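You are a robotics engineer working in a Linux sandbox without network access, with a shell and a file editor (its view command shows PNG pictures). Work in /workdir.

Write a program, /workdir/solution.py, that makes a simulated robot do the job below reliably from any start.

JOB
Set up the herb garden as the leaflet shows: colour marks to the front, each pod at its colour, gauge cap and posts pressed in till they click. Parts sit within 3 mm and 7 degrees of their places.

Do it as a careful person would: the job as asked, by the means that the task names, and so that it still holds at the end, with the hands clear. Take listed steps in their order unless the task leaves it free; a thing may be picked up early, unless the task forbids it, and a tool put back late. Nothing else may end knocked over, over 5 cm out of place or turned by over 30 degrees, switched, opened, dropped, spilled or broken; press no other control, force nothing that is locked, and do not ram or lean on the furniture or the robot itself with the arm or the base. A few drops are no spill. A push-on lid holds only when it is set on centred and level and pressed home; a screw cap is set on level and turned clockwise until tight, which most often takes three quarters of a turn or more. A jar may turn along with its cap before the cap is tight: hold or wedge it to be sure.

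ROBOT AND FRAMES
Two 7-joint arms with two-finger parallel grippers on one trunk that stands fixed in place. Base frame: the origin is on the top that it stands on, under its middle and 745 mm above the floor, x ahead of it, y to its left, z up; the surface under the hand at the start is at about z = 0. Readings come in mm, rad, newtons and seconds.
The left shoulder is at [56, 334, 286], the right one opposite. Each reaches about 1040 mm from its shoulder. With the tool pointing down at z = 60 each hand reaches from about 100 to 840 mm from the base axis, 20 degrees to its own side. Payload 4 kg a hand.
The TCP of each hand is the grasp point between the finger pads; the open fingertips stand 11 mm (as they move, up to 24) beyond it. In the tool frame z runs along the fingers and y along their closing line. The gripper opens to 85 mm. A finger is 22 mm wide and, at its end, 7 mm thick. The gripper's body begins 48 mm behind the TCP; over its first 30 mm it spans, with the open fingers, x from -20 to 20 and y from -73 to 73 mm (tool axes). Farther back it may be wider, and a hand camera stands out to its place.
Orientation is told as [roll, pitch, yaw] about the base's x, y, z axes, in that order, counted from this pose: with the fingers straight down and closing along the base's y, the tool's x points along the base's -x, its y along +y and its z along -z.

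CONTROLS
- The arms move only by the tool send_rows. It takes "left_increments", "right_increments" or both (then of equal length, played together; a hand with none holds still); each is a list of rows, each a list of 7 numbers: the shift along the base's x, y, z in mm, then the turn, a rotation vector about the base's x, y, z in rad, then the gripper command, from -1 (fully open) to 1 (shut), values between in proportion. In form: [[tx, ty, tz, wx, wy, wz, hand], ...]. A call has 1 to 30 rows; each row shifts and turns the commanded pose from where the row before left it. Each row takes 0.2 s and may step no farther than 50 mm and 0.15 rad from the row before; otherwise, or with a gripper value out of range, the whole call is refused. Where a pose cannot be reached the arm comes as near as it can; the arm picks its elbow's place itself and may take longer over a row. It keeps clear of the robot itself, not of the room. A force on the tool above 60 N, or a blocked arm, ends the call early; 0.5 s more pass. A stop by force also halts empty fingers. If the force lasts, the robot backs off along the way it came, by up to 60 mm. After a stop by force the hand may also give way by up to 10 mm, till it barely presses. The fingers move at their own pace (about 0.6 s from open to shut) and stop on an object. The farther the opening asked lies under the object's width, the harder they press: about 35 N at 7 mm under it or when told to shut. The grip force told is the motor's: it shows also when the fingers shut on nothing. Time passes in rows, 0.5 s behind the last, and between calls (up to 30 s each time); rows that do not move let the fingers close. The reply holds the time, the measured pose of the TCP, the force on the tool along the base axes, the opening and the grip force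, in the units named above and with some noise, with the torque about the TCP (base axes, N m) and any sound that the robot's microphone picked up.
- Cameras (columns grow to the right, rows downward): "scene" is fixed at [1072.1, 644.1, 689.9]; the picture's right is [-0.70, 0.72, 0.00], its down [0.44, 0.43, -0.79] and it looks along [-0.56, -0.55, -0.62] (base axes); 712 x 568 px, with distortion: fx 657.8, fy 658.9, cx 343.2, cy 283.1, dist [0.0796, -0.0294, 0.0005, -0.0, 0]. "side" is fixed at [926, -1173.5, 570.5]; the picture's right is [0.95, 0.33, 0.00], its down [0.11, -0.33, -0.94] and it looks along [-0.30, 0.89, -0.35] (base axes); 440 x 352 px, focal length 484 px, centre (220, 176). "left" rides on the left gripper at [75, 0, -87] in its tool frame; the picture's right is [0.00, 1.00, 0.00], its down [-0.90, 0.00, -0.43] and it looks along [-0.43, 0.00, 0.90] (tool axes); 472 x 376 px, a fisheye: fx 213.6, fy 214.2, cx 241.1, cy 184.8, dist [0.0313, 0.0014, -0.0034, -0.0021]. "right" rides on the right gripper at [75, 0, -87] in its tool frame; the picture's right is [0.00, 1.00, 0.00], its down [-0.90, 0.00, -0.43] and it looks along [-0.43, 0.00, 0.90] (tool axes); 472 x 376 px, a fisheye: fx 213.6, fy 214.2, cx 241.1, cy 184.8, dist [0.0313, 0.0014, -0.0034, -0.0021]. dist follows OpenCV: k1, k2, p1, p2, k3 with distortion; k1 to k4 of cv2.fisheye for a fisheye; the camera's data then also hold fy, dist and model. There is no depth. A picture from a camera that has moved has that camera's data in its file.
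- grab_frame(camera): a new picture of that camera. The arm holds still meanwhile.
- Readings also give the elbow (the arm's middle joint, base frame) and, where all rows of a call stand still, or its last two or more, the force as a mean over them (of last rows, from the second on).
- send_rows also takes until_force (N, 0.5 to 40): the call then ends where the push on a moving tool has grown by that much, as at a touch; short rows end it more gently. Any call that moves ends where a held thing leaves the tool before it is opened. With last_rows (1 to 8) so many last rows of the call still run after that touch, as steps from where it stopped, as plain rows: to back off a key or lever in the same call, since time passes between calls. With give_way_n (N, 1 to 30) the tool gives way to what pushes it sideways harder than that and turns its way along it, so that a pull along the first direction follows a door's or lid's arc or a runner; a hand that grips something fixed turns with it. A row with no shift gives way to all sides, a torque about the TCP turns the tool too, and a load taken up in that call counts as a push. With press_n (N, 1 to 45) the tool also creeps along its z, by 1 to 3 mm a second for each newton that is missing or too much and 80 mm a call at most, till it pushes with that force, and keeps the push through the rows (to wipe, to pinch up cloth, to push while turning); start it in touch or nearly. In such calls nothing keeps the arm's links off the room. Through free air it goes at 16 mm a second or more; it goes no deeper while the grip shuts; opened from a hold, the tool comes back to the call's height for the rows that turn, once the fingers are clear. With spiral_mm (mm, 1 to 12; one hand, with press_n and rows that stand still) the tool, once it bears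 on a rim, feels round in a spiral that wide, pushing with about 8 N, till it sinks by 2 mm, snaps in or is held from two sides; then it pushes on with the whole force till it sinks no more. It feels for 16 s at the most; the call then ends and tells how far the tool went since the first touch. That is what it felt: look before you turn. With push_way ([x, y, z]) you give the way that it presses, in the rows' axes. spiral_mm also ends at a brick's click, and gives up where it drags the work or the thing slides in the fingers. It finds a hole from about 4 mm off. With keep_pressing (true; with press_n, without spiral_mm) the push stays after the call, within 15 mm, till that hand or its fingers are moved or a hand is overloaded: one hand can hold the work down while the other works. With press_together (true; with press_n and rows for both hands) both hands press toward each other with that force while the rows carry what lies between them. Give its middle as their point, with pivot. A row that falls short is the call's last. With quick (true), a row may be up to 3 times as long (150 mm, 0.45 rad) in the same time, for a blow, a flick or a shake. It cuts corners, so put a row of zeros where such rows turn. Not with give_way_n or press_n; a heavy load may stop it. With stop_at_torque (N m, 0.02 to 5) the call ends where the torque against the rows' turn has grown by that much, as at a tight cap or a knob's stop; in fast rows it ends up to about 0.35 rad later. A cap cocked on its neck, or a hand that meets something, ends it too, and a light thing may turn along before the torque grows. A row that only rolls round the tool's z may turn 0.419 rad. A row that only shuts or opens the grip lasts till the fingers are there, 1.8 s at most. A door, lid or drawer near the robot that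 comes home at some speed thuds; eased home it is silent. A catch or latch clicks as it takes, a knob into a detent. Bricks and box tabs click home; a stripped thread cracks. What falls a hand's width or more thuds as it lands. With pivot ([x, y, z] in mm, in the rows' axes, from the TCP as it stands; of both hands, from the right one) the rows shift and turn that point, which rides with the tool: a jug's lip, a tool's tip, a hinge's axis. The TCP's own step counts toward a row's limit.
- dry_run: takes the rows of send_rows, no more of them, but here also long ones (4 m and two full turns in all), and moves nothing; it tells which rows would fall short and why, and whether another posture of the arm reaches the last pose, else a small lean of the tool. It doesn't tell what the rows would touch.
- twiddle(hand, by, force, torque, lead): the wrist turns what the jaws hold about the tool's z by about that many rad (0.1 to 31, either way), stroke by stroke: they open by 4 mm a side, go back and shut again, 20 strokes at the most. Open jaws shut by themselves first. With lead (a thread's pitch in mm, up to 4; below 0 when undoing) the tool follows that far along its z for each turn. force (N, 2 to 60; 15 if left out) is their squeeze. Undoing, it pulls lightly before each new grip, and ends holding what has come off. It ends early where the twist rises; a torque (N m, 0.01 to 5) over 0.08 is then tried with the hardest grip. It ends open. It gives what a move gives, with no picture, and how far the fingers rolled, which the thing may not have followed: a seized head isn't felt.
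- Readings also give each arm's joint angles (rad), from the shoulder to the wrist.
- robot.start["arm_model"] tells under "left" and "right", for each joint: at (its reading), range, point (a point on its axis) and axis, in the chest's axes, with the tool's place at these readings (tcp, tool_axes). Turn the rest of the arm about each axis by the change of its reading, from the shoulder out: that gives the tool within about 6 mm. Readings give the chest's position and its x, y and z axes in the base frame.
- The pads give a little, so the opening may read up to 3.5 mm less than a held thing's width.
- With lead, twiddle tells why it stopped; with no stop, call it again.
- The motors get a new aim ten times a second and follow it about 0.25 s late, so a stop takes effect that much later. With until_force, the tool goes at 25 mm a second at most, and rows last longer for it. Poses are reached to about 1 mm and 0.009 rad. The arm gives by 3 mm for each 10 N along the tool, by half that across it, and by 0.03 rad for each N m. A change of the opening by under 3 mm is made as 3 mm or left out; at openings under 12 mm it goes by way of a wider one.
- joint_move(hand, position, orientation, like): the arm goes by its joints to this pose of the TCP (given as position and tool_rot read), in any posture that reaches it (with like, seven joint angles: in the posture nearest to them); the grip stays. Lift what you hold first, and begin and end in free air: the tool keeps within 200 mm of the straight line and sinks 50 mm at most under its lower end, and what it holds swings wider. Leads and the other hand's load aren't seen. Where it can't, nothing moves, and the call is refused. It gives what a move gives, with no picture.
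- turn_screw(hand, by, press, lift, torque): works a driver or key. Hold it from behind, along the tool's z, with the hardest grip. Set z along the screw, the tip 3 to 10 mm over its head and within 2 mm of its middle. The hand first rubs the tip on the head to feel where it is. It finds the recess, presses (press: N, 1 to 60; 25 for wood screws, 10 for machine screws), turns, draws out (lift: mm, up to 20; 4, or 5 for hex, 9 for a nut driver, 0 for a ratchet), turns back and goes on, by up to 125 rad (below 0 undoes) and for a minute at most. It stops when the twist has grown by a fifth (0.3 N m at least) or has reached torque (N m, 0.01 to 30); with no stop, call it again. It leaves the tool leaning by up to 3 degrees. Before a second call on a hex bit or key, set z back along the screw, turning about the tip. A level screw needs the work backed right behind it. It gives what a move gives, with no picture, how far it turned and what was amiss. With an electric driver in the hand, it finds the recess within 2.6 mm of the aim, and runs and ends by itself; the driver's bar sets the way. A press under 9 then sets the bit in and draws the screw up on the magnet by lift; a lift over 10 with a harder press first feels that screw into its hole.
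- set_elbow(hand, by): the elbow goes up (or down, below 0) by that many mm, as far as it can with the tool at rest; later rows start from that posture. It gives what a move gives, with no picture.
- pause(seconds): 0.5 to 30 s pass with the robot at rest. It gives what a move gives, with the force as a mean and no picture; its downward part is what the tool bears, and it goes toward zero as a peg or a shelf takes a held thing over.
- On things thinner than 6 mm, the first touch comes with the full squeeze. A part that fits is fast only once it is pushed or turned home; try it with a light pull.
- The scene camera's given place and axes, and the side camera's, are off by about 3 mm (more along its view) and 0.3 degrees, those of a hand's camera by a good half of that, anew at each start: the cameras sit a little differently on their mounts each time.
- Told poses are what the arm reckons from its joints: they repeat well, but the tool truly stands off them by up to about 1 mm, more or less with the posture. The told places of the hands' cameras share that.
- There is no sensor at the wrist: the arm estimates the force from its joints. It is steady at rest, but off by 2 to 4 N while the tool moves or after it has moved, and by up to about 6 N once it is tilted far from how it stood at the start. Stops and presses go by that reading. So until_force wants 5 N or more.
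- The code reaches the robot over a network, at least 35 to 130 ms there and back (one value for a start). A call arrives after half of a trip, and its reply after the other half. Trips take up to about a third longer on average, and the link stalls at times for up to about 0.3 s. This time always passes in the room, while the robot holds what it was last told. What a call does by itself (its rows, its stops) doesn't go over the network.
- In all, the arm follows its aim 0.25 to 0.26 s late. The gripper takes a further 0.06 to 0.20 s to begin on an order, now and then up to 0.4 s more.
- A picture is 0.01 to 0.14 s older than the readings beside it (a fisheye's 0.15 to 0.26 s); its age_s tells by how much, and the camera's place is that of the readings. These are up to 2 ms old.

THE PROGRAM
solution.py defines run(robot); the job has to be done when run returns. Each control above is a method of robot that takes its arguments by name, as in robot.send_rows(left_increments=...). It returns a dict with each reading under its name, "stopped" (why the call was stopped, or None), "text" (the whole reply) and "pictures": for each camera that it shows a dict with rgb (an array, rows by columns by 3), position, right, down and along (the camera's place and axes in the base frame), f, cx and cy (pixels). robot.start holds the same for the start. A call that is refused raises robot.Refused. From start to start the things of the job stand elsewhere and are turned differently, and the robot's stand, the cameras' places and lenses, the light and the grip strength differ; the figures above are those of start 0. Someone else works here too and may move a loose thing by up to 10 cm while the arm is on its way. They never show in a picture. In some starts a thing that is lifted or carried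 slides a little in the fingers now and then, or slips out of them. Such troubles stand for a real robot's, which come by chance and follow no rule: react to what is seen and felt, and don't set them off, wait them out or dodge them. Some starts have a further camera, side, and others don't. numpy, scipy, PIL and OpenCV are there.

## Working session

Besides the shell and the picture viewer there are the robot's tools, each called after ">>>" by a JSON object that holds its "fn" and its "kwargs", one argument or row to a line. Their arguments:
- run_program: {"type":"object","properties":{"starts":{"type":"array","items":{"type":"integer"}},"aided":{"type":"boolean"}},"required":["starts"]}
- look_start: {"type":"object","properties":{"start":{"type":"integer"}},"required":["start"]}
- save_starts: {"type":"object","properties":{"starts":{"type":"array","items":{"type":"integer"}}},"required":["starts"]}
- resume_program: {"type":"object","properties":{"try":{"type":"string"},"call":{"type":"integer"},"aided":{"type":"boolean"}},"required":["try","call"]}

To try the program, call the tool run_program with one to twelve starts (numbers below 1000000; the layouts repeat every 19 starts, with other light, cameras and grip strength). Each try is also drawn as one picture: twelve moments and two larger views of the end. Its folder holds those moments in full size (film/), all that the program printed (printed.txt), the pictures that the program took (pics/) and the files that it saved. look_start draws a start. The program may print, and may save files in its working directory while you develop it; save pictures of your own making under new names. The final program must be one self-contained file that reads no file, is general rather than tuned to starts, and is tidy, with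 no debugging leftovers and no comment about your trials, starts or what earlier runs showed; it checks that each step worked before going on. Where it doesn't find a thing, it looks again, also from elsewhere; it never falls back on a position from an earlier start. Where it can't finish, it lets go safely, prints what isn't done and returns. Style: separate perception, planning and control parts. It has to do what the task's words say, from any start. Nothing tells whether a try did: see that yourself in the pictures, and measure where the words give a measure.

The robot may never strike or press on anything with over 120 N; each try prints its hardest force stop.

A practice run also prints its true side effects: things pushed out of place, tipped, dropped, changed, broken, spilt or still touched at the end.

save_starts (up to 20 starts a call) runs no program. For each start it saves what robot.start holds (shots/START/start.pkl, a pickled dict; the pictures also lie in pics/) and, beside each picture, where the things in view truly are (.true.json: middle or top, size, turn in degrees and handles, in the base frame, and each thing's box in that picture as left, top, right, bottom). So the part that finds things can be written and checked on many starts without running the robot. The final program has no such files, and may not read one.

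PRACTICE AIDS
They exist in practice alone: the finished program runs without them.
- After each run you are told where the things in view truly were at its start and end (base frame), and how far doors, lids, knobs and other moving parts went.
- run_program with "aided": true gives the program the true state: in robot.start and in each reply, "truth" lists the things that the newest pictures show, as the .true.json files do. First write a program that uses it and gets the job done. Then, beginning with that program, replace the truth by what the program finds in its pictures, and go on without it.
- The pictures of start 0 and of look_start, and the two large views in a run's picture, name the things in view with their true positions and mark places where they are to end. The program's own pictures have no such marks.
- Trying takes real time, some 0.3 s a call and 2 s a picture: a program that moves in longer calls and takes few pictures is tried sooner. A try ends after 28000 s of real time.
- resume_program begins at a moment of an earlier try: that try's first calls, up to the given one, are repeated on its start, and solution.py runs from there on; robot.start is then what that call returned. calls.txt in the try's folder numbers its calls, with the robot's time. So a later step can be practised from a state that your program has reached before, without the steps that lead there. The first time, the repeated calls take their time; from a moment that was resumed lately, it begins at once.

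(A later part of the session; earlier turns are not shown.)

```bash
cd /workdir && cat src/50_scene.py
```

```text
# ---------------------------------------------------------------------------
# Perception: what is where
# ---------------------------------------------------------------------------

@dataclass
class Kind:
    """A sort of part: how it looks from above and from the side, at what heights it may stand, and how many there are."""
    shape: Shape
    pattern: list
    bands: tuple = ()
    floors: tuple = (TRAY_FLOOR,)
    count: int = 1


KINDS = {"deck": Kind(DECK, DECK_PATTERN, floors=(12.0, 2.0)),
         "lamp": Kind(LAMP, LAMP_PATTERN, floors=(18.0, 4.0)),
         **{colour + " pod": Kind(POD, pod_pattern(colour), ((colour, 47, 47),)) for colour in POD_COLOURS},
         "basket": Kind(BASKET, BASKET_PATTERN, (("dark", 6, 38),), count=4),
         "dome": Kind(DOME, DOME_PATTERN, (("grey", 8, 34),), count=4),
         "cap": Kind(CAP, CAP_PATTERN, (("grey", 6, 32), ("orange", 43, 43))),
         "float": Kind(FLOAT, FLOAT_PATTERN, (("grey", 6, 62), ("orange", 76, 88))),
         "post": Kind(POST, POST_PATTERN, (("grey", 26, 160),), count=2)}
MIN_COLOUR, MIN_EDGES, MIN_BELIEF = 0.4, 0.2, 0.14
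PLAIN_EDGES = 0.44      # an outline as clear as this makes up for a doubtful colour
FALLEN_EDGES = 0.31     # a fallen part may lie any way round, so that chance gives it better scores
FALLEN_ODDS = 0.85      # of two accounts of a part, the one in which it stands is preferred
MOUNT_FREEDOM = (2.0, 2.0, 2.0, 0.004, 0.004, 0.004)
FIXED_MOUNT_FREEDOM = (3.0, 3.0, 5.0, 0.005, 0.005, 0.005)


@dataclass
class Sighting:
    pose: np.ndarray
    colour: float
    edges: float

    @property
    def belief(self):
        both = self.colour * self.edges
        plausible = self.edges > (MIN_EDGES if self.colour > MIN_COLOUR else PLAIN_EDGES)
        return both if plausible and both > MIN_BELIEF else 0.0


def around(point, span):
    return tuple((centre - span, centre + span) for centre in point[:2])


class Scene:
    """The tank, the leaflet, the parts that are installed, and the loose parts as far as they are found."""

    def __init__(self):
        self.tank = self.leaflet = None
        self.loose, self.installed = [], []
        self.vanished = []      # posts are tall and hard to see: their places are kept clear till they are found again

    def bodies(self, *but):
        return [body for body in [self.tank, self.leaflet, *self.installed, *self.loose] if body and body not in but]

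    def missing(self):
        names = [body.name for body in self.loose + self.installed]
        return [name for name, kind in KINDS.items() if names.count(name) < kind.count]

    def install(self, part):
        self.loose.remove(part)
        self.installed.append(part)
        if part.shape is DECK:
            self.tank.shape = GARDEN

    def find_leaflet(self, views):
        """Finds the leaflet, which stands tall beside the work: the pale board with the most outline to show."""
        results = []
        for colour, foot in scan(views, leaflet_pattern(), 0, turning=True, count=6, cell=6.0):
            boards = [foot @ turned([np.pi / 2 - LEAFLET_LEAN, 0, 0]) @ level_pose(x, 152, 0) for x in (0, -56, 56)]
            for edges, board in best_of([slide_to_edges(LEAFLET, board, views, 28, 4) for board in boards], 2):
                fit = fit_shape(LEAFLET, board, views, (8, 8, 1, 0.005, 0.005, 0.05), reaches=(10, 6, 4, 3, 2))
                results.append((colour * edges * fit.support * fit.count / 100, fit.pose))
        for _, board in best_of(results, 1):
            self.leaflet = Body("leaflet", LEAFLET, board)
        return self.leaflet is not None

    def find_tank(self, views, area=WORK_AREA):
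        """Finds the tank; of its two ways round it keeps the one nearer to that known so far."""
        results = []
        for colour, pose in scan(views, TANK_PATTERN, 0, area, turning=True, count=3):
            if self.tank and pose[:3, 0] @ self.tank.pose[:3, 0] < 0:
                pose = pose @ level_pose(0, 0, 0, np.pi)
            pose = slide_to_edges(TANK, pose, views, 12, 3)[1]
            fit = fit_shape(TANK, pose, views, (6, 6, 0.5, 0.002, 0.002, 0.04), reaches=(8, 5, 3, 2, 1.5))
            results.append((colour * fit.support * min(fit.count / 700, 1), fit.pose))
        for _, pose in best_of(results, 1):
            self.tank = self.tank or Body("tank", TANK, pose)
            self.tank.pose = pose
            return True
        return False

    def calibrate(self, views):
        """Fits the tank and the mount of one hand's camera to pictures taken with the hand turned several ways."""
        fit = fit_shape(self.tank.shape, self.tank.pose, views, (6, 6, 0.3, 0.002, 0.002, 0.02), self.installed,
                        reaches=(6, 4, 3, 2, 1.5, 1.5), mount_freedom=MOUNT_FREEDOM)
        if fit.support < 0.5:
            return None
        self.tank.pose = fit.pose
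        return inverse(views[0].told) @ views[0].pose

    def calibrate_fixed(self, view):
        """The mount of a fixed camera that makes it see the tank where the hands see it."""
        before = view.pose
        fit = fit_shape(self.tank.shape, self.tank.pose, [view], np.full(6, 1e-6), self.installed,
                        reaches=(6, 4, 3, 2, 1.5), mount_freedom=FIXED_MOUNT_FREEDOM)
        if fit.support < 0.4 or fit.count < 60:
            view.pose = before
        return inverse(view.told) @ view.pose

    def find_front(self, views):
        """Turns the tank's frame so that the wall with the green stripe is its front.

        Gives the evidence of the front wall and of the back wall: above 0 for a stripe, below for none, 0 if unseen.
        """
        stripes = []
        for side in (-1, 1):
            wall = transform(self.tank.pose, lattice(np.arange(-80, 81, 4), (56 * side,), np.arange(20, 51, 1.5)))
            normal, seen = self.tank.pose[:3, 1] * side, []
            for view in views:
                sight, pixels = view.eye - wall.mean(0), view.project(wall)
                shown = view.shows(pixels)
                for body in self.bodies(self.tank):
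                    shown[shown] = ~body.hides(wall[shown], view.eye)
                if unit(sight) @ normal > 0.2 and shown.mean() > 0.5 and view.focal[0] * (sight @ normal) / (sight @ sight) > 0.2:
                    red = view.at(view.log_colours(), pixels[shown])[:, 1]
                    seen.append(np.median(red) - np.percentile(red, 6))
            stripes.append(max(seen, default=np.nan))
        evidence = np.nan_to_num(np.array(stripes) - 0.06)
        if evidence[1] > evidence[0]:
            self.tank.pose = self.tank.pose @ level_pose(0, 0, 0, np.pi)
        return evidence.max(), evidence.min()

    def guess_deck(self, views):
        """Where distant views seem to show the deck: a list of one point or none."""
        masked = [view.without(self.bodies()) for view in views]
        return [pose[:3, 3] for _, pose in scan(masked, DECK_PATTERN, 12, turning=True, count=1)]

    def guess_kit(self, views):
        """The same for the middle of the pods."""
        masked = [view.without(self.bodies()) for view in views]
        pods = np.array([pose[:3, 3] for colour in POD_COLOURS
                         for _, pose in scan(masked, pod_pattern(colour), TRAY_FLOOR, count=1)])
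        groups = [pods[np.linalg.norm(pods - pod, axis=1) < 230] for pod in pods]
        return [group.mean(0) for group in sorted(groups, key=len)[-1:]]

    def search(self, views, area, anyhow=False):
        """Adds the missing parts that the views show within the area; with `anyhow`, fallen ones too."""
        for name in self.missing():
            kind, others = KINDS[name], self.bodies()
            masked = [view.without([body for body in others if not body.shape.round]) for view in views]
            if kind.shape is POST:
                poses = edge_scan(POST, level_pose(0, 0, TRAY_FLOOR), views, area, others, 12)
            else:
                poses = [pose for floor in kind.floors for colour, pose in
                         scan(masked, kind.pattern, floor, area, not kind.shape.round, 2 * kind.count + 2) if colour > MIN_COLOUR]
            found = [self.examine(kind, pose, views, masked, others) for pose in poses]
            if anyhow and kind.shape is DECK:
                poses = scan_for_fallen_deck(views, area, others)
                found += [self.examine(kind, pose, views, views, others) for pose in poses]
            if anyhow and kind.shape.round:
                poses = scan_for_fallen(kind.shape, kind.bands, views, [view.without(others) for view in views], area, others)
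                found += [self.examine(kind, pose, views, masked, others) for pose in poses]
            self.accept(name, found, views)

    def search_garden(self, views):
        """Adds the missing small parts that stand or lie on top of the garden."""
        for name in [name for name in self.missing() if KINDS[name].shape.round]:
            kind, others, area = KINDS[name], self.bodies(), around(self.tank.middle, 170)
            masked = [view.without([body for body in others if body.shape.round]) for view in views]
            poses = [pose for colour, pose in scan(masked, kind.pattern, TANK_HEIGHT, area) if colour > MIN_COLOUR]
            poses += scan_for_fallen(kind.shape, kind.bands, views, masked, area, others, TANK_HEIGHT)
            self.accept(name, [self.examine(kind, pose, views, masked, others) for pose in poses
                               if self.tank.distance(transform(pose, kind.shape.middle) * [1, 1, 0]) < 1], views)

    def accept(self, name, sightings, views):
        for sighting in sorted(sightings, key=lambda sighting: -sighting.belief):
            body = Body(name, KINDS[name].shape, sighting.pose)
            if sighting.belief > 0 and name in self.missing() and not self.collides(body) and self.close_views(body, views):
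                self.loose.append(body)
        self.vanished = [body for body in self.vanished if body.name in self.missing()]

    def forget(self, part):
        self.loose.remove(part)
        self.vanished += [part] * (part.shape is POST)

    def close_views(self, part, views):
        """The views that show most of the part from near by, if there are two or more."""
        showing = [view for view in views if np.linalg.norm(view.eye - part.middle) < 2.2 * view.focal[0]
                   and Outline(part.shape, part.pose, view, self.bodies(part)).share > 0.6]
        return showing if len(showing) >= 2 else []

    @staticmethod
    def examine(kind, pose, views, masked, others):
        """Fits a kind of part near a pose; tells how far the views bear it out."""
        shape, pattern, lean = kind.shape, kind.pattern, 0.0
        freedom, reaches, frame = (5, 5, 6, 0.05, 0.05, 0.04), (6, 4, 3, 2, 1.5), None
        if shape.round:
            foot = circle(shape.width / 2 + 12, 0, *transform(pose, shape.middle)[:2])
            on_wood = np.nansum(seen_colour(views, "wood", foot)) > 0.6 * len(foot)
            floor = shape.floor(pose) if shape.floor(pose) > RAISED else 0 if on_wood else TRAY_FLOOR
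            lean, place = shape.nearest_rest(pose, floor)
            pose, freedom, reaches = place @ shape.resting(lean), (3, 3, 0.4, 0.01, 0.01, 1e-6), (3, 2, 1.5)
        pose = slide_to_edges(shape, pose, views, 12, 2, others)[1]
        if lean == shape.lying:
            freedom, reaches, frame = (3, 3, 2.5, 0.03, 0.03, 0.15), (4, 3, 2, 1.5), make_pose(transform(pose, shape.middle))
        pose = fit_shape(shape, pose, views, freedom, others, frame, reaches).pose
        edges = slide_to_edges(shape, pose, views, 1, 1, others)[0]
        if not lean:
            return Sighting(pose, pattern_score(masked, pattern, pose), edges)
        place = shape.nearest_rest(pose, place[2, 3])[1]
        colour = pattern_score(masked, fallen_pattern(shape, kind.bands, lean), place)
        return Sighting(pose, FALLEN_ODDS * colour * (edges > FALLEN_EDGES), edges)

    def collides(self, body):
        """Whether the body would be inside another; the deck may reach into the open tank."""
        core = transform(body.pose, (body.shape.vertices[::6] + body.shape.middle) / 2)
        return any(min(other.distance(core).min(), other.distance(body.middle)) < 0 for other in self.bodies(body)
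                   if not (body.shape is DECK and other is self.tank))

    def free_places(self, views, part, count=6):
        """Places on the bare top, near the tank but not beyond it, with room to set a part down."""
        middle = self.tank.pose[:3, 3] * [1, 1, 0]
        spots = middle + lattice(np.arange(-240, 241, 30), np.arange(-240, 241, 30), (0,))
        room = np.min([body.distance(spots + UP * 20) for body in self.bodies(part)], axis=0)
        bare = np.nan_to_num(seen_colour(views, "wood", spots[:, None] + disc(36, 0))).mean(1) > 0.75
        usable = bare & (room > 45) & (np.linalg.norm(spots, axis=1) < np.linalg.norm(middle) + 70)
        merit = np.minimum(room, 90) - 0.1 * np.linalg.norm(spots - part.middle, axis=1)
        chosen = []
        for spot in spots[usable][np.argsort(-merit[usable])]:
            if all(np.linalg.norm(spot - other) > 70 for other in chosen):
                chosen.append(spot)
        return [make_pose(spot) for spot in chosen[:count]]

    def mark_colours(self, deck, views):
        """The colours of the deck's marks, in the order of its holes."""
        seen = np.array([[np.nanmean(seen_colour(views, colour, transform(deck.pose, slab(24, 6, 8, x, MARK_Y))))
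                          for colour in POD_COLOURS] for x in HOLE_XS])
        order = max(permutations(range(4)), key=lambda order: np.nan_to_num(seen[range(4), order]).sum())
        return [POD_COLOURS[index] for index in order]

    def refine(self, part, views):
        """Fits a loose part to close views; tells whether it is still about where it was."""
        kind, others = KINDS[part.name], self.bodies(part)
        sighting = self.examine(kind, part.pose, views, views, others)
        there = sighting.belief > 0 or sighting.edges > PLAIN_EDGES
        if there:
            part.pose = sighting.pose
        return there

    def confirm(self, views):
        """Fits the loose parts that the views show well, and forgets those that are no longer there."""
        for part in [part for part in self.loose if part.parent is None]:
            showing = self.close_views(part, views)
            if showing and not self.refine(part, showing):
                self.forget(part)

    def track_garden(self, views, x=0.0):
        """Fits the tank, with the deck if that is in, to views of the place `x` along it; tells whether it is there."""
        shape, pose = self.tank.shape, levelled(self.tank.pose, 0)
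        others = [body for body in self.bodies(self.tank) if body not in self.installed or body.shape is not DECK]
        pushed = slide_to_edges(shape, pose, views, 16, 2, others)[1]
        pushed = fit_shape(shape, pushed, views, (4, 4, 0.3, 0.001, 0.001, 0.04), others, reaches=(8, 6, 4, 3)).pose
        fits = [fit_shape(shape, start, views, (2, 2, 0.5, 0.002, 0.002, 0.01), others,
                          start @ level_pose(x, 0, TANK_HEIGHT), reaches=(5, 3, 2, 1.5, 1.5))
                for start in (pose, levelled(pushed, 0))]
        fit = fits[int(fits[1].support > fits[0].support + 0.03)]
        if fit.support < 0.45 or fit.weakest < 0.35:
            return False
        self.tank.pose = fit.pose
        return True

    @staticmethod
    def track_held(part, views, tool):
        """Fits a part in the jaws to the hand's view and to others.

        It has stayed, sunk straight down, or slid and turned between the pads; the simpler account is preferred.
        """
        shape, across = DOME_SHELL if part.shape is DOME else part.shape, unit(np.cross(tool[:3, 1], UP))
        pads = make_pose(transform(tool, UP * 14), np.c_[across, tool[:3, 1], np.cross(across, tool[:3, 1])])

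        def fitted(pose, seen_in, sideways, downward, tilt):
            freedom = (sideways, 1.0, downward, 0.003, tilt, 1e-6 if shape.round else 0.02)
            return fit_shape(shape, pose, seen_in, freedom, (), pads, (2.5, 1.5, 1.5))

        def judged(pose, oddness):
            fits = [fitted(pose, views[:1], 0.4, 0.5, 0.006)]
            fits += [fit_shape(shape, fits[0].pose, [view], (1, 1, 1, 1e-6, 1e-6, 1e-6), reaches=(1.5, 1.5))
                     for view in views[1:]]
            return np.mean([(fit.support + fit.weakest) / 2 for fit in fits if fit.count > 12] or [0]) - oddness, fits[0].pose

        accounts = [judged(part.pose, 0)]
        accounts += [judged(fitted(shifted(part.pose, -UP * drop), views, 0.2, 2, 0.004).pose, 0.12)
                     for drop in (-5, 3, 6, 9, 12, 15, 18)]
        slides, trials = lattice(np.arange(-9, 10), (0,), np.arange(-9, 19)) @ tool[:3, :3].T, []
        for tilt in np.linspace(-1, 1, 15) * min(0.3, 28 / shape.radius):
            pose = pads @ turned([0, tilt, 0]) @ inverse(pads) @ accounts[0][1]
            outlines = [Outline(shape, pose, view, spacing=2) for view in views]
            scores = np.mean([outline.score(slides, 0.6) / max(len(outline.points), 20) for outline in outlines], 0)
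            scores -= 0.002 * np.linalg.norm(slides, axis=1) + 0.2 * abs(tilt)
            trials.append((scores.max(), shifted(pose, slides[np.argmax(scores)])))
        accounts += [judged(fitted(pose, views, 1.5, 1.5, 0.015).pose, 0.22)
                     for _, pose in sorted(trials, key=lambda trial: -trial[0])[:4]]
        score, pose = max(accounts, key=lambda account: account[0])
        if score > 0.2:
            part.pose = pose
        return score

    def seated(self, part, views):
        """Whether the views show a part at its place in the garden, by its outline and by its colour."""
        others = [body for body in self.bodies(part) if body.shape is not DECK
                  and (body.shape is GARDEN or part.distance(body.middle + UP * body.shape.height * 0.45) > 0)]
        top = transform(part.pose, UP * part.shape.height)
        freedom = (0.4, 0.4, 3, 0.02, 0.02, 1e-6 if part.shape.round else 0.003)
        others = [] if part.shape is DECK else others
        pose = fit_shape(part.shape, part.pose, views, freedom, others, make_pose(top), reaches=(5, 3, 2, 1.5)).pose
        edges = [slide_to_edges(part.shape, pose, [view], 1, 1, others)[0] for view in views]
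        edges = np.mean([score for score in edges if np.isfinite(score)] or [0])
        if edges < MIN_EDGES or lean_of(pose) > 0.06 or abs(transform(pose, UP * part.shape.height) - top)[2] > 6:
            return False
        if part.shape is DOME:
            return colour_share(views, "dark", transform(part.pose, BASKET_RIM_IN_DOME), others) < 0.04
        if any(part.shape is shape for shape in (POD, CAP, FLOAT, BASKET)):
            colour, _, points = KINDS[part.name].pattern[0]
            return colour_share(views, colour, transform(part.pose, points), others) > 0.65
        return True

    def uncovered(self, part):
        """Whether no small part has been put in or over this one."""
        return not any(other.shape.round and np.linalg.norm((other.middle - part.middle)[:2]) < 10
                       for other in self.installed[self.installed.index(part) + 1:])
```

```bash
cd /workdir && cat dev/wrap.py dev/ed.py dev/load.py dev/st.py dev/ev.sh dev/blk.sh
```

```text
# ---- development wrapper (never part of the final program)
import pickle, time, json, os, traceback, builtins
np.set_printoptions(precision=2, suppress=True, linewidth=220)
_cfg = json.load(open('/workdir/dev/cfg.json')) if os.path.exists('/workdir/dev/cfg.json') else {}
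_G = {'calls': 0, 'pics': 0, 'job': None, 'truth': None, 't': 0, 'step': -1, 'odd': {}}
def _log(*a):
    with open('log.txt', 'a') as f: builtins.print(*a, file=f)
def print(*a):
    _log('!!', *a); builtins.print(f"t{_G['t']}", *a)
def _p(P):
    return f"{P[:3,3].round(1)} yaw {np.degrees(yaw_of(P)):.2f} tilt {(P[:2,2]*1000).round()}"
def _rel(P):
    j = _G['job']; return _p(inverse(j.scene.tank.pose) @ P)
class _Robot:
    def __init__(s, r): s._r = r; s.Refused = r.Refused; s.start = r.start
    def __getattr__(s, n):
        f = getattr(s._r, n)
        def call(**k):
            r = f(**k); _G['calls'] += 1
            if r.get('truth'): _G['truth'] = r['truth']
            _G['t'] = r.get('time_s', _G['t'])
            if n == 'send_rows':
                h = 'left' if 'left_increments' in k else 'right'; rows = np.array(k[h + '_increments']); o = {a: b for a, b in k.items() if 'increments' not in a and a != 'push_way'}
                extra = {a: b for a, b in r.items() if not a.startswith(('left_', 'right_', 'chest', 'stopped', 'left joints', 'right joints')) and a not in ('text', 'pictures', 'time_s', 'truth')}
                st = r['stopped']; st = '' if not st else 'TOUCH' if 'as much as was asked' in st else 'STOP ' + st
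                _log(f"   #{_G['calls']} t{_G['t']} {h[0]} n{len(rows)} d{rows[:,:3].sum(0).round(1)} w{(rows[:,3:6].sum(0)*1000).round()} {o or ''} -> {r[h+'_position']} F{np.round(r.get(h+'_mean force', r[h+'_wrist_force']),1)} o{r[h+'_opening']}/{r[h+'_grip_force']} {st} {extra or ''}")
            elif n == 'dry_run':
                if 'short' in r['text']: _log('   dry', r['text'][:200])
            elif n == 'grab_frame':
                if 'heard' in r: _log('   heard in picture call', r['heard'])
            else: _log(f"   #{_G['calls']} t{_G['t']}", n, k, r['stopped'], r[k['hand'] + '_position'], r[k['hand'] + '_joint angles'])
            return r
        return call
def _wrap(cls, name, after=None, before=None):
    if name not in cls.__dict__: return
    f = cls.__dict__[name]; static = isinstance(f, staticmethod); f = f.__func__ if static else f
    def g(*a, **k):
        try: before and before(*a, **k)
        except Exception: _log('wrapper:', traceback.format_exc()[-200:])
        r = f(*a, **k)
        if after:
            try: after(r, *a, **k)
            except Exception: _log('wrapper:', traceback.format_exc()[-200:])
        return r
    setattr(cls, name, staticmethod(g) if static else g)
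_fit_shape = fit_shape
def fit_shape(*a, **k):
    _G['fit'] = r = _fit_shape(*a, **k); return r
_slide = slide_to_edges
def slide_to_edges(*a, **k):
    r = _slide(*a, **k); _G['edge'] = r[0]; _G['edges'] = (_G.get('edges', []) + [round(float(r[0]), 2)])[-4:]; return r
def _f(): f = _G['fit']; return f"{f.support:.2f}/{f.weakest:.2f}/{f.count}"
def _bodies(j): return [(b.name, next(n for n, v in globals().items() if v is b.shape), b.pose, b is j.held) for b in j.scene.bodies()]
_NAMES = {'herb garden tank': 'tank', 'planting deck': 'deck', 'grow lamp': 'lamp', 'level float': 'float', 'pod basket': 'basket', 'pod dome': 'dome',
          'basil pod': 'green pod', 'chive pod': 'purple pod', 'dill pod': 'yellow pod', 'chilli pod': 'red pod'}
def _compare(j):
    for t in _G['truth'] or []:
        n = _NAMES.get(t['name'], t['name']); bs = [b for b in j.scene.bodies() if b.name == n]
        if not j.seats: continue
        b = min(bs, key=lambda b: np.linalg.norm(b.middle - t['centre']), default=None)
        d = np.array([99, 99, 99.]) if b is None else np.array(t['centre']) - b.middle
        if b is not None and b is j.held:
            _log(f"    true held - belief, tool axes {(d @ b.parent.pose[:3,:3]).round(1)} tilt {t['tilt']} vs {np.degrees(lean_of(b.pose)):.1f}" + (' SLID' if np.linalg.norm(d) > 3.2 or abs(t['tilt'] - np.degrees(lean_of(b.pose))) > 2.5 else ''))
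        elif np.linalg.norm(d) > 6 or abs(t['tilt'] - np.degrees(lean_of(b.pose))) > 5:
            key = (n, tuple(np.round(np.array(t['centre']) / 6)), round(t['tilt'] / 5))
            if key not in _G['odd']: _G['odd'][key] = 1; _log('    ODD', n, t['centre'], 'yaw', t['yaw'], 'tilt', t['tilt'], 'true - belief', d.round())
def _take(v, cams, name):
    _G['pics'] += 1; j = _G['job']; v.tag = _G['pics']
    d = dict(v.__dict__); d['_maps'] = {}; d['image'] = v.image.astype(np.float16)
    pickle.dump({'view': d, 'name': name, 'bodies': _bodies(j), 'truth': _G['truth'], 'tools': {h: (a.pose, a.opening) for h, a in j.arms.items()}}, open(f'v{v.tag:03d}.pkl', 'wb'))
    _log(f"  pic {v.tag} {name} #{_G['calls']}"); _compare(j)
_wrap(Cameras, 'take', _take)
def _save(r, job, *a):
    _G['step'] += 1
    rb = job.link.robot; job.link.robot = None; fv = job.cameras.first_views; job.cameras.first_views = []; st = job.link.start; job.link.start = None
    class P(pickle.Pickler):
        def persistent_id(s, o):
            if isinstance(o, Shape): return ('S', next(n for n, v in globals().items() if v is o))
            if isinstance(o, type) and o.__name__ in globals() and globals()[o.__name__] is o and o.__module__ == Job.__module__: return ('C', o.__name__)
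    P(open(f"state{_G['step']:02d}.pkl", 'wb')).dump((job, _G['step'], _G['calls']))
    job.link.robot = rb; job.cameras.first_views = fv; job.link.start = st
    _log(f" saved state {_G['step']} at call {_G['calls']}")
def _restore(path, robot):
    class U(pickle.Unpickler):
        def persistent_load(s, i): return globals()[i[1]]
    job, step, calls = U(open(path, 'rb')).load()
    job.link.robot, job.link.start = robot, robot.start; _G.update(job=job, step=step, calls=calls)
    job.scene.__dict__.setdefault('vanished', []); job.__dict__.setdefault('thuds_explained', 0); job.__dict__.setdefault('tried_grasps', []); job.__dict__.setdefault('rest', getattr(job, 'taken_from', None))
    job.linkages = {n: a.linkage for n, a in job.arms.items()}
    for a in job.arms.values():
        a.read(robot.start); a.__dict__.setdefault('cramped', False)
    if job.seats:
        new = leaflet_steps([s.name.split()[0] for s in job.seats[7:11]])
        for n, o in zip(new, job.seats): n.part = o.part; n.done = o.__dict__.get('done', o.part is not None)
        job.__dict__.setdefault('snaps_explained', job.link.snaps())
        job.seats = new[:_cfg.get('until')]
    return job
_wrap(Job, '__init__', before=lambda j, r: _G.update(job=j))
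_inst = Job.install
def _install(j, seat):
    _log(f"== {seat.name} {seat.x} t{_G['t']} cpu {time.process_time():.0f}"); _inst(j, seat); _save(None, j)
Job.install = _install
_wrap(Job, 'recover', None, lambda j: (_log(f"== recover t{_G['t']}"), _save(None, j)))
_wrap(Job, 'review', None, lambda j: _log(f"== review t{_G['t']}"))
_share = colour_share
def colour_share(*a):
    r = _share(*a); _G['share'] = round(float(r), 2); return r
def _prepared(r, j):
    _log('tank', _p(j.scene.tank.pose), 'missing', j.scene.missing(), [s.name for s in j.seats[7:11]])
    for b in j.scene.loose: _log('  ', b.name, _p(b.pose))
    _save(r, j)
_wrap(Job, 'prepare', _prepared)
_wrap(Scene, 'search', lambda r, s, *a, **k: _log(' search, missing then', s.missing()))
_wrap(Scene, 'search_garden', lambda r, s, *a, **k: _log(' search garden, missing then', s.missing()))
_wrap(Scene, 'find_front', lambda r, s, *a, **k: _log(' front', r))
_wrap(Scene, 'find_tank', lambda r, s, *a, **k: _log(' find_tank', r, s.tank and _p(s.tank.pose)))
_wrap(Scene, 'calibrate', lambda r, s, v: _log(' calib', _f(), None if r is None else (r[:3, 3].round(2), (Rotation.from_matrix(r[:3, :3]).as_rotvec() * 1000).round(1)), 'tank', _p(s.tank.pose)))
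_wrap(Scene, 'refine', lambda r, s, part, views: _log('  refine', r, part.name, f"edge {_G['edge']:.2f}", _p(part.pose)))
_wrap(Scene, 'seated', lambda r, s, part, views, *a: _log('  seated', r, part.name, 'colour', _G.pop('share', None), f"edge {_G['edges'][-len(views):]}", _f(), _rel(_G['fit'].pose)))
_wrap(Scene, 'track_garden', lambda r, s, *a, **k: _log('  garden', r, _f(), _p(_G['fit'].pose)))
_wrap(Scene, 'track_held', lambda r, part, view, tool: _log('  held', round(float(r), 2), 'moved', (inverse(tool) @ part.pose - _G['loc'])[:3, 3].round(1), (turn_between(_G['loc'], inverse(tool) @ part.pose) * 1000).round()), lambda part, view, tool: _G.update(loc=inverse(tool) @ part.pose))
_wrap(Job, 'choose', lambda r, j, ts, e: _log(' choose', len(ts), *([] if r is None else [r.part.name, r.part.middle.round(), f'lean {lean_of(r.part.pose):.2f}', r.hand, f'pitch {np.arccos(np.clip(-r.grip[2,2],-1,1)):.1f} cost {r.cost:.1f} to', r.goal[:3, 3].round(), f'lean {lean_of(r.goal):.2f}'])))
_wrap(Scene, 'free_places', lambda r, *a: _log(' free', [p[:2, 3].round().tolist() for p in r]))
def _joints(r, a, reply): _G[a.name] = np.maximum(_G.get(a.name, 0), np.abs(a.joints))
_wrap(Arm, 'read', _joints)
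def _heldrel(r, *a, **k):
    j = _G['job']
    if j.held is not None and np.linalg.norm((j.held.pose - j.scene.tank.pose)[:2, 3]) < 170: _log('    part in tank frame', _rel(j.held.pose), '' if r is None else round(float(r), 2))
for _n in ('lower', 'wiggle', 'settle'): _wrap(Arm, _n, _heldrel)
_run = run
def run(robot):
    robot = _Robot(robot)
    try:
        if _cfg.get('state'):
            job = _restore(_cfg['state'], robot)
            if _cfg.get('recover'): job.recover()
            job.work(); job.finish(); job.report()
        else: _run(robot)
    except Exception:
        _log(traceback.format_exc()); print(traceback.format_exc()[-200:])
    _log(f"end t{_G['t']} cpu {time.process_time():.0f} joints {_G.get('left')} {_G.get('right')}")
# practice only: let go of chosen parts on purpose, to try the recovery
_bring = Job.bring
def _dropping(j, seat):
    plan = _cfg.get('drops', {})
    key = seat.name.split()[-1]
    if key in plan and not _G.get('dropped' + key):
        _G['dropped' + key] = True
        arm, part = j.held.parent, j.held
        rng = np.random.default_rng(int(abs(j.scene.tank.pose[1, 3]) * 7 + len(key) * 1000 + j.link.start['left_position'][0]) + _cfg.get('seed', 0))
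        if rng.random() < _cfg.get('chance', 1):
            route_to = j.goal(seat)[:3, 3]
            for _ in range(200):
                u = rng.uniform(0.1, 1.0); spot = part.middle * (1 - u) + route_to * u + rng.normal(0, 1, 3) * [60, 40, 0] * (key != 'deck'); spot[2] = 20
                if key == 'deck' or (min(b.distance(spot) for b in j.obstacles()) > 55 and spot[0] < 640): break
            tilt = 0 if key == 'deck' else rng.uniform(*plan[key]) * rng.choice([-1, 1])
            tool = make_pose([spot[0], spot[1], 0], tool_rotation(arm.linkage.heading(arm.pose) + rng.uniform(-0.8, 0.8), tilt))
            low = ball_centres(tool, j.balls(arm))[:, 2] - j.balls(arm)[:, 3]
            try:
                j.go(arm, [shifted(tool, UP * (h - low.min())) for h in ((90, 100) if key == 'deck' else (30, 50, 80))])
                _log(f'DROP {key} at {spot.round()} tilt {tilt:.1f}')
                asked = arm.asked; arm.set_opening(part.shape.width + 14); arm.shift(UP * 70); arm.set_opening(asked)
            except NoWay: _log('no drop')
            j.check_hold()
    return _bring(j, seat)
Job.bring = _dropping
_insert = Job.insert
def _dropping_over(j, seat, goal):
    key = seat.name.split()[-1]
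    if key in _cfg.get('over', []) and not _G.get('over' + key):
        _G['over' + key] = True
        arm, part = j.held.parent, j.held
        rng = np.random.default_rng(int(abs(j.scene.tank.pose[1, 3]) * 7 + sum(map(ord, key)) * 1000 + j.link.start['left_position'][0]) + _cfg.get('seed', 0))
        if rng.random() < _cfg.get('chance', 1):
            aside = rng.random() < _cfg.get('aside', 0.5) and key != 'lamp'
            if aside:
                a = rng.uniform(0, 2 * np.pi); arm.shift(rng.uniform(15, 50) * np.array([np.cos(a), np.sin(a), 0]))
            else:
                arm.settle(j.tool_above(goal, seat.entry + 5), transform(part.local, [[0, 0, 0]]), seat.play)
                arm.lower(rng.uniform(0, 0.6) * seat.entry + 1)
            _log(f'DROP {key} aside {aside} at', _rel(part.pose))
            asked = arm.asked; arm.set_opening(part.shape.width + 8); arm.shift(UP * 60); arm.set_opening(asked)
            j.check_hold()
    return _insert(j, seat, goal)
Job.insert = _dropping_over
def sub(f,a,b,n=1):
    p='/workdir/src/'+f if not f.startswith('/') else f; s=open(p).read()
    assert s.count(a)>=1,('not found',f,a[:60]); assert n==0 or s.count(a)==n,('count',s.count(a),f,a[:60])
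    open(p,'w').write(s.replace(a,b))
def cut(f,a,b,new):
    p='/workdir/src/'+f; s=open(p).read(); i=s.index(a); j=s.index(b,i+1) if b else len(s)
    open(p,'w').write(s[:i]+new+s[j:])
import sys,pickle,glob,time,json
for f in sorted(glob.glob('/workdir/src/[0-9]*.py')): exec(compile(open(f).read(),f,'exec'))
np.set_printoptions(precision=2,suppress=True,linewidth=200)
def overlay(shape,pose,v,size=360,others=(),pad=6):
    o=Outline(shape,pose,v,others)
    if len(o.pixels)==0: return np.zeros((size,size,3),np.uint8)
    gap,w=o.match(1.5)
    lo,hi=o.pixels.min(0)-pad,o.pixels.max(0)+pad; c=(lo+hi)/2; s=size/(hi-lo).max()
    A=np.array([[s,0,size/2-s*c[0]],[0,s,size/2-s*c[1]]])
    im=cv2.warpAffine((255*(v.image[...,::-1].clip(0,255)/255)**0.7*(0.6+0.4*v.free[...,None])).astype(np.uint8),A,(size,size),flags=cv2.INTER_CUBIC)
    for p,g,ww in zip(o.pixels,gap,w):
        q=(p*s+A[:,2]); cv2.circle(im,(int(q[0]*16),int(q[1]*16)),16,(0,255,0) if abs(g)<.7 and ww>.15 else (0,0,255),-1,cv2.LINE_AA,4)
    return im
def sheet(ims,cols,name='/workdir/tmp/a.png'):
    ims=list(ims)
    while len(ims)%cols: ims.append(ims[0]*0)
    cv2.imwrite(name,np.vstack([np.hstack(ims[i:i+cols]) for i in range(0,len(ims),cols)]))
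def shot(i):
    s = pickle.load(open(f'/workdir/shots/{i}/start.pkl', 'rb')); d = {}
    for c in s['pictures']:
        for o in json.load(open(f'/workdir/shots/{i}/pics/000_{c}.true.json'))['things']: d[(o['name'], tuple(o['centre']))] = o
    return s, list(d.values())
def revive(d):
    v=View.__new__(View); v.__dict__.update(d); v._maps={}; return v
def views(run):
    o=pickle.load(open(glob.glob(f'/workdir/runs/{run}/views.pkl')[0],'rb'))
    return {k:([revive(d) for d in vs] if k not in('truth','calhand') else vs) for k,vs in o.items()}
def pic(v,size=(472,376)):
    return cv2.resize((255*(v.image[...,::-1].clip(0,255)/255)**0.8*(0.55+0.45*v.free[...,None])+np.array([60,0,0])*(1-v.free[...,None])).clip(0,255).astype(np.uint8),size,interpolation=cv2.INTER_AREA)
def V(run,i):
    o=pickle.load(open(glob.glob(f'/workdir/runs/{run}/v{i:03d}.pkl')[0],'rb')); v=revive(o['view']); v.image=v.image.astype(np.float32)
    v.bodies=[Body(n,globals()[s],p) for n,s,p,h in o['bodies']]; v.held=next((b for b,x in zip(v.bodies,o['bodies']) if x[3]),None); v.truth=o['truth']; v.tools=o['tools']; v.name=o['name']
    return v
import re
def zoom(v,shape,pose,size=480,pad=10,gamma=.55,every=2):
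    o=Outline(shape,pose,v)
    if not len(o.pixels): return np.zeros((size,size,3),np.uint8)
    lo,hi=o.pixels.min(0)-pad,o.pixels.max(0)+pad; c=(lo+hi)/2; s=size/(hi-lo).max(); A=np.array([[s,0,size/2-s*c[0]],[0,s,size/2-s*c[1]]])
    im=cv2.warpAffine(v.image[...,::-1],A,(size,size),flags=cv2.INTER_CUBIC); im=(255*(im.clip(0,255)/np.percentile(im,98)).clip(0,1)**gamma).astype(np.uint8)
    for q in o.pixels[::every]*s+A[:,2]: cv2.circle(im,(int(q[0]),int(q[1])),1,(0,0,255),-1)
    return im
def helds(run):
    out=[]
    for blk in open(f'runs/{run}/log.txt').read().split('== ')[1:]:
        for n in re.findall(r'pic (\d+) scene #\d+\n(?:    .*\n)*  held',blk): out.append(int(n)-1)
    return out
def remask(v):
    v.free[:]=0; v.free[3:-3,3:-3]=1
    for pose,op in v.tools.values():
        for blk in hand_blocks(op): v.hide(transform(pose,blk),1)
        b=hand_balls(op); b=b[b[:,2]<-70]; v.hide_balls(ball_centres(pose,b),b[:,3])
    return v
exec(open('dev/load.py').read())
def state(path):
    class U(pickle.Unpickler):
        def persistent_load(s, i): return globals()[i[1]]
        def find_class(s, m, n):
            return globals()[n] if n in globals() and isinstance(globals()[n], type) and not m.startswith(('numpy','scipy','builtins')) else super().find_class(m, n)
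    return U(open(path, 'rb')).load()[0]
#!/bin/bash
# ev.sh run: the events of a log
grep -E "^==|DROP|ODD|!!| choose| free|search|refine False|dry|STOP|SLID|^end" /workdir/runs/$1/log.txt | awk '/^== [^r]/{h=$0; next} /choose/ && / lean 0.0[0-9] (left|right)/{next} {if(h){print h; h=""}; print}' | sed -E 's/  +/ /g; s/\[ /[/g; s/\.0([],])/\1/g; s/ cpu [0-9]+//' | uniq -c | sed -E 's/^ +1 //' | cut -c1-${W:-140}
#!/bin/bash
# blk.sh run pattern [nth]: print the block of the log
awk -v p="$2" -v n="${3:-1}" '/^==/{on=0} $0 ~ "^== " p {c++; if(c==n) on=1} on' /workdir/runs/$1/log.txt | sed -E 's/  +/ /g; s/\[ /[/g; s/w\[-?0\. -?0\. -?0\.\] ?//; s/until_force/uf/' | cut -c1-${W:-150}
```

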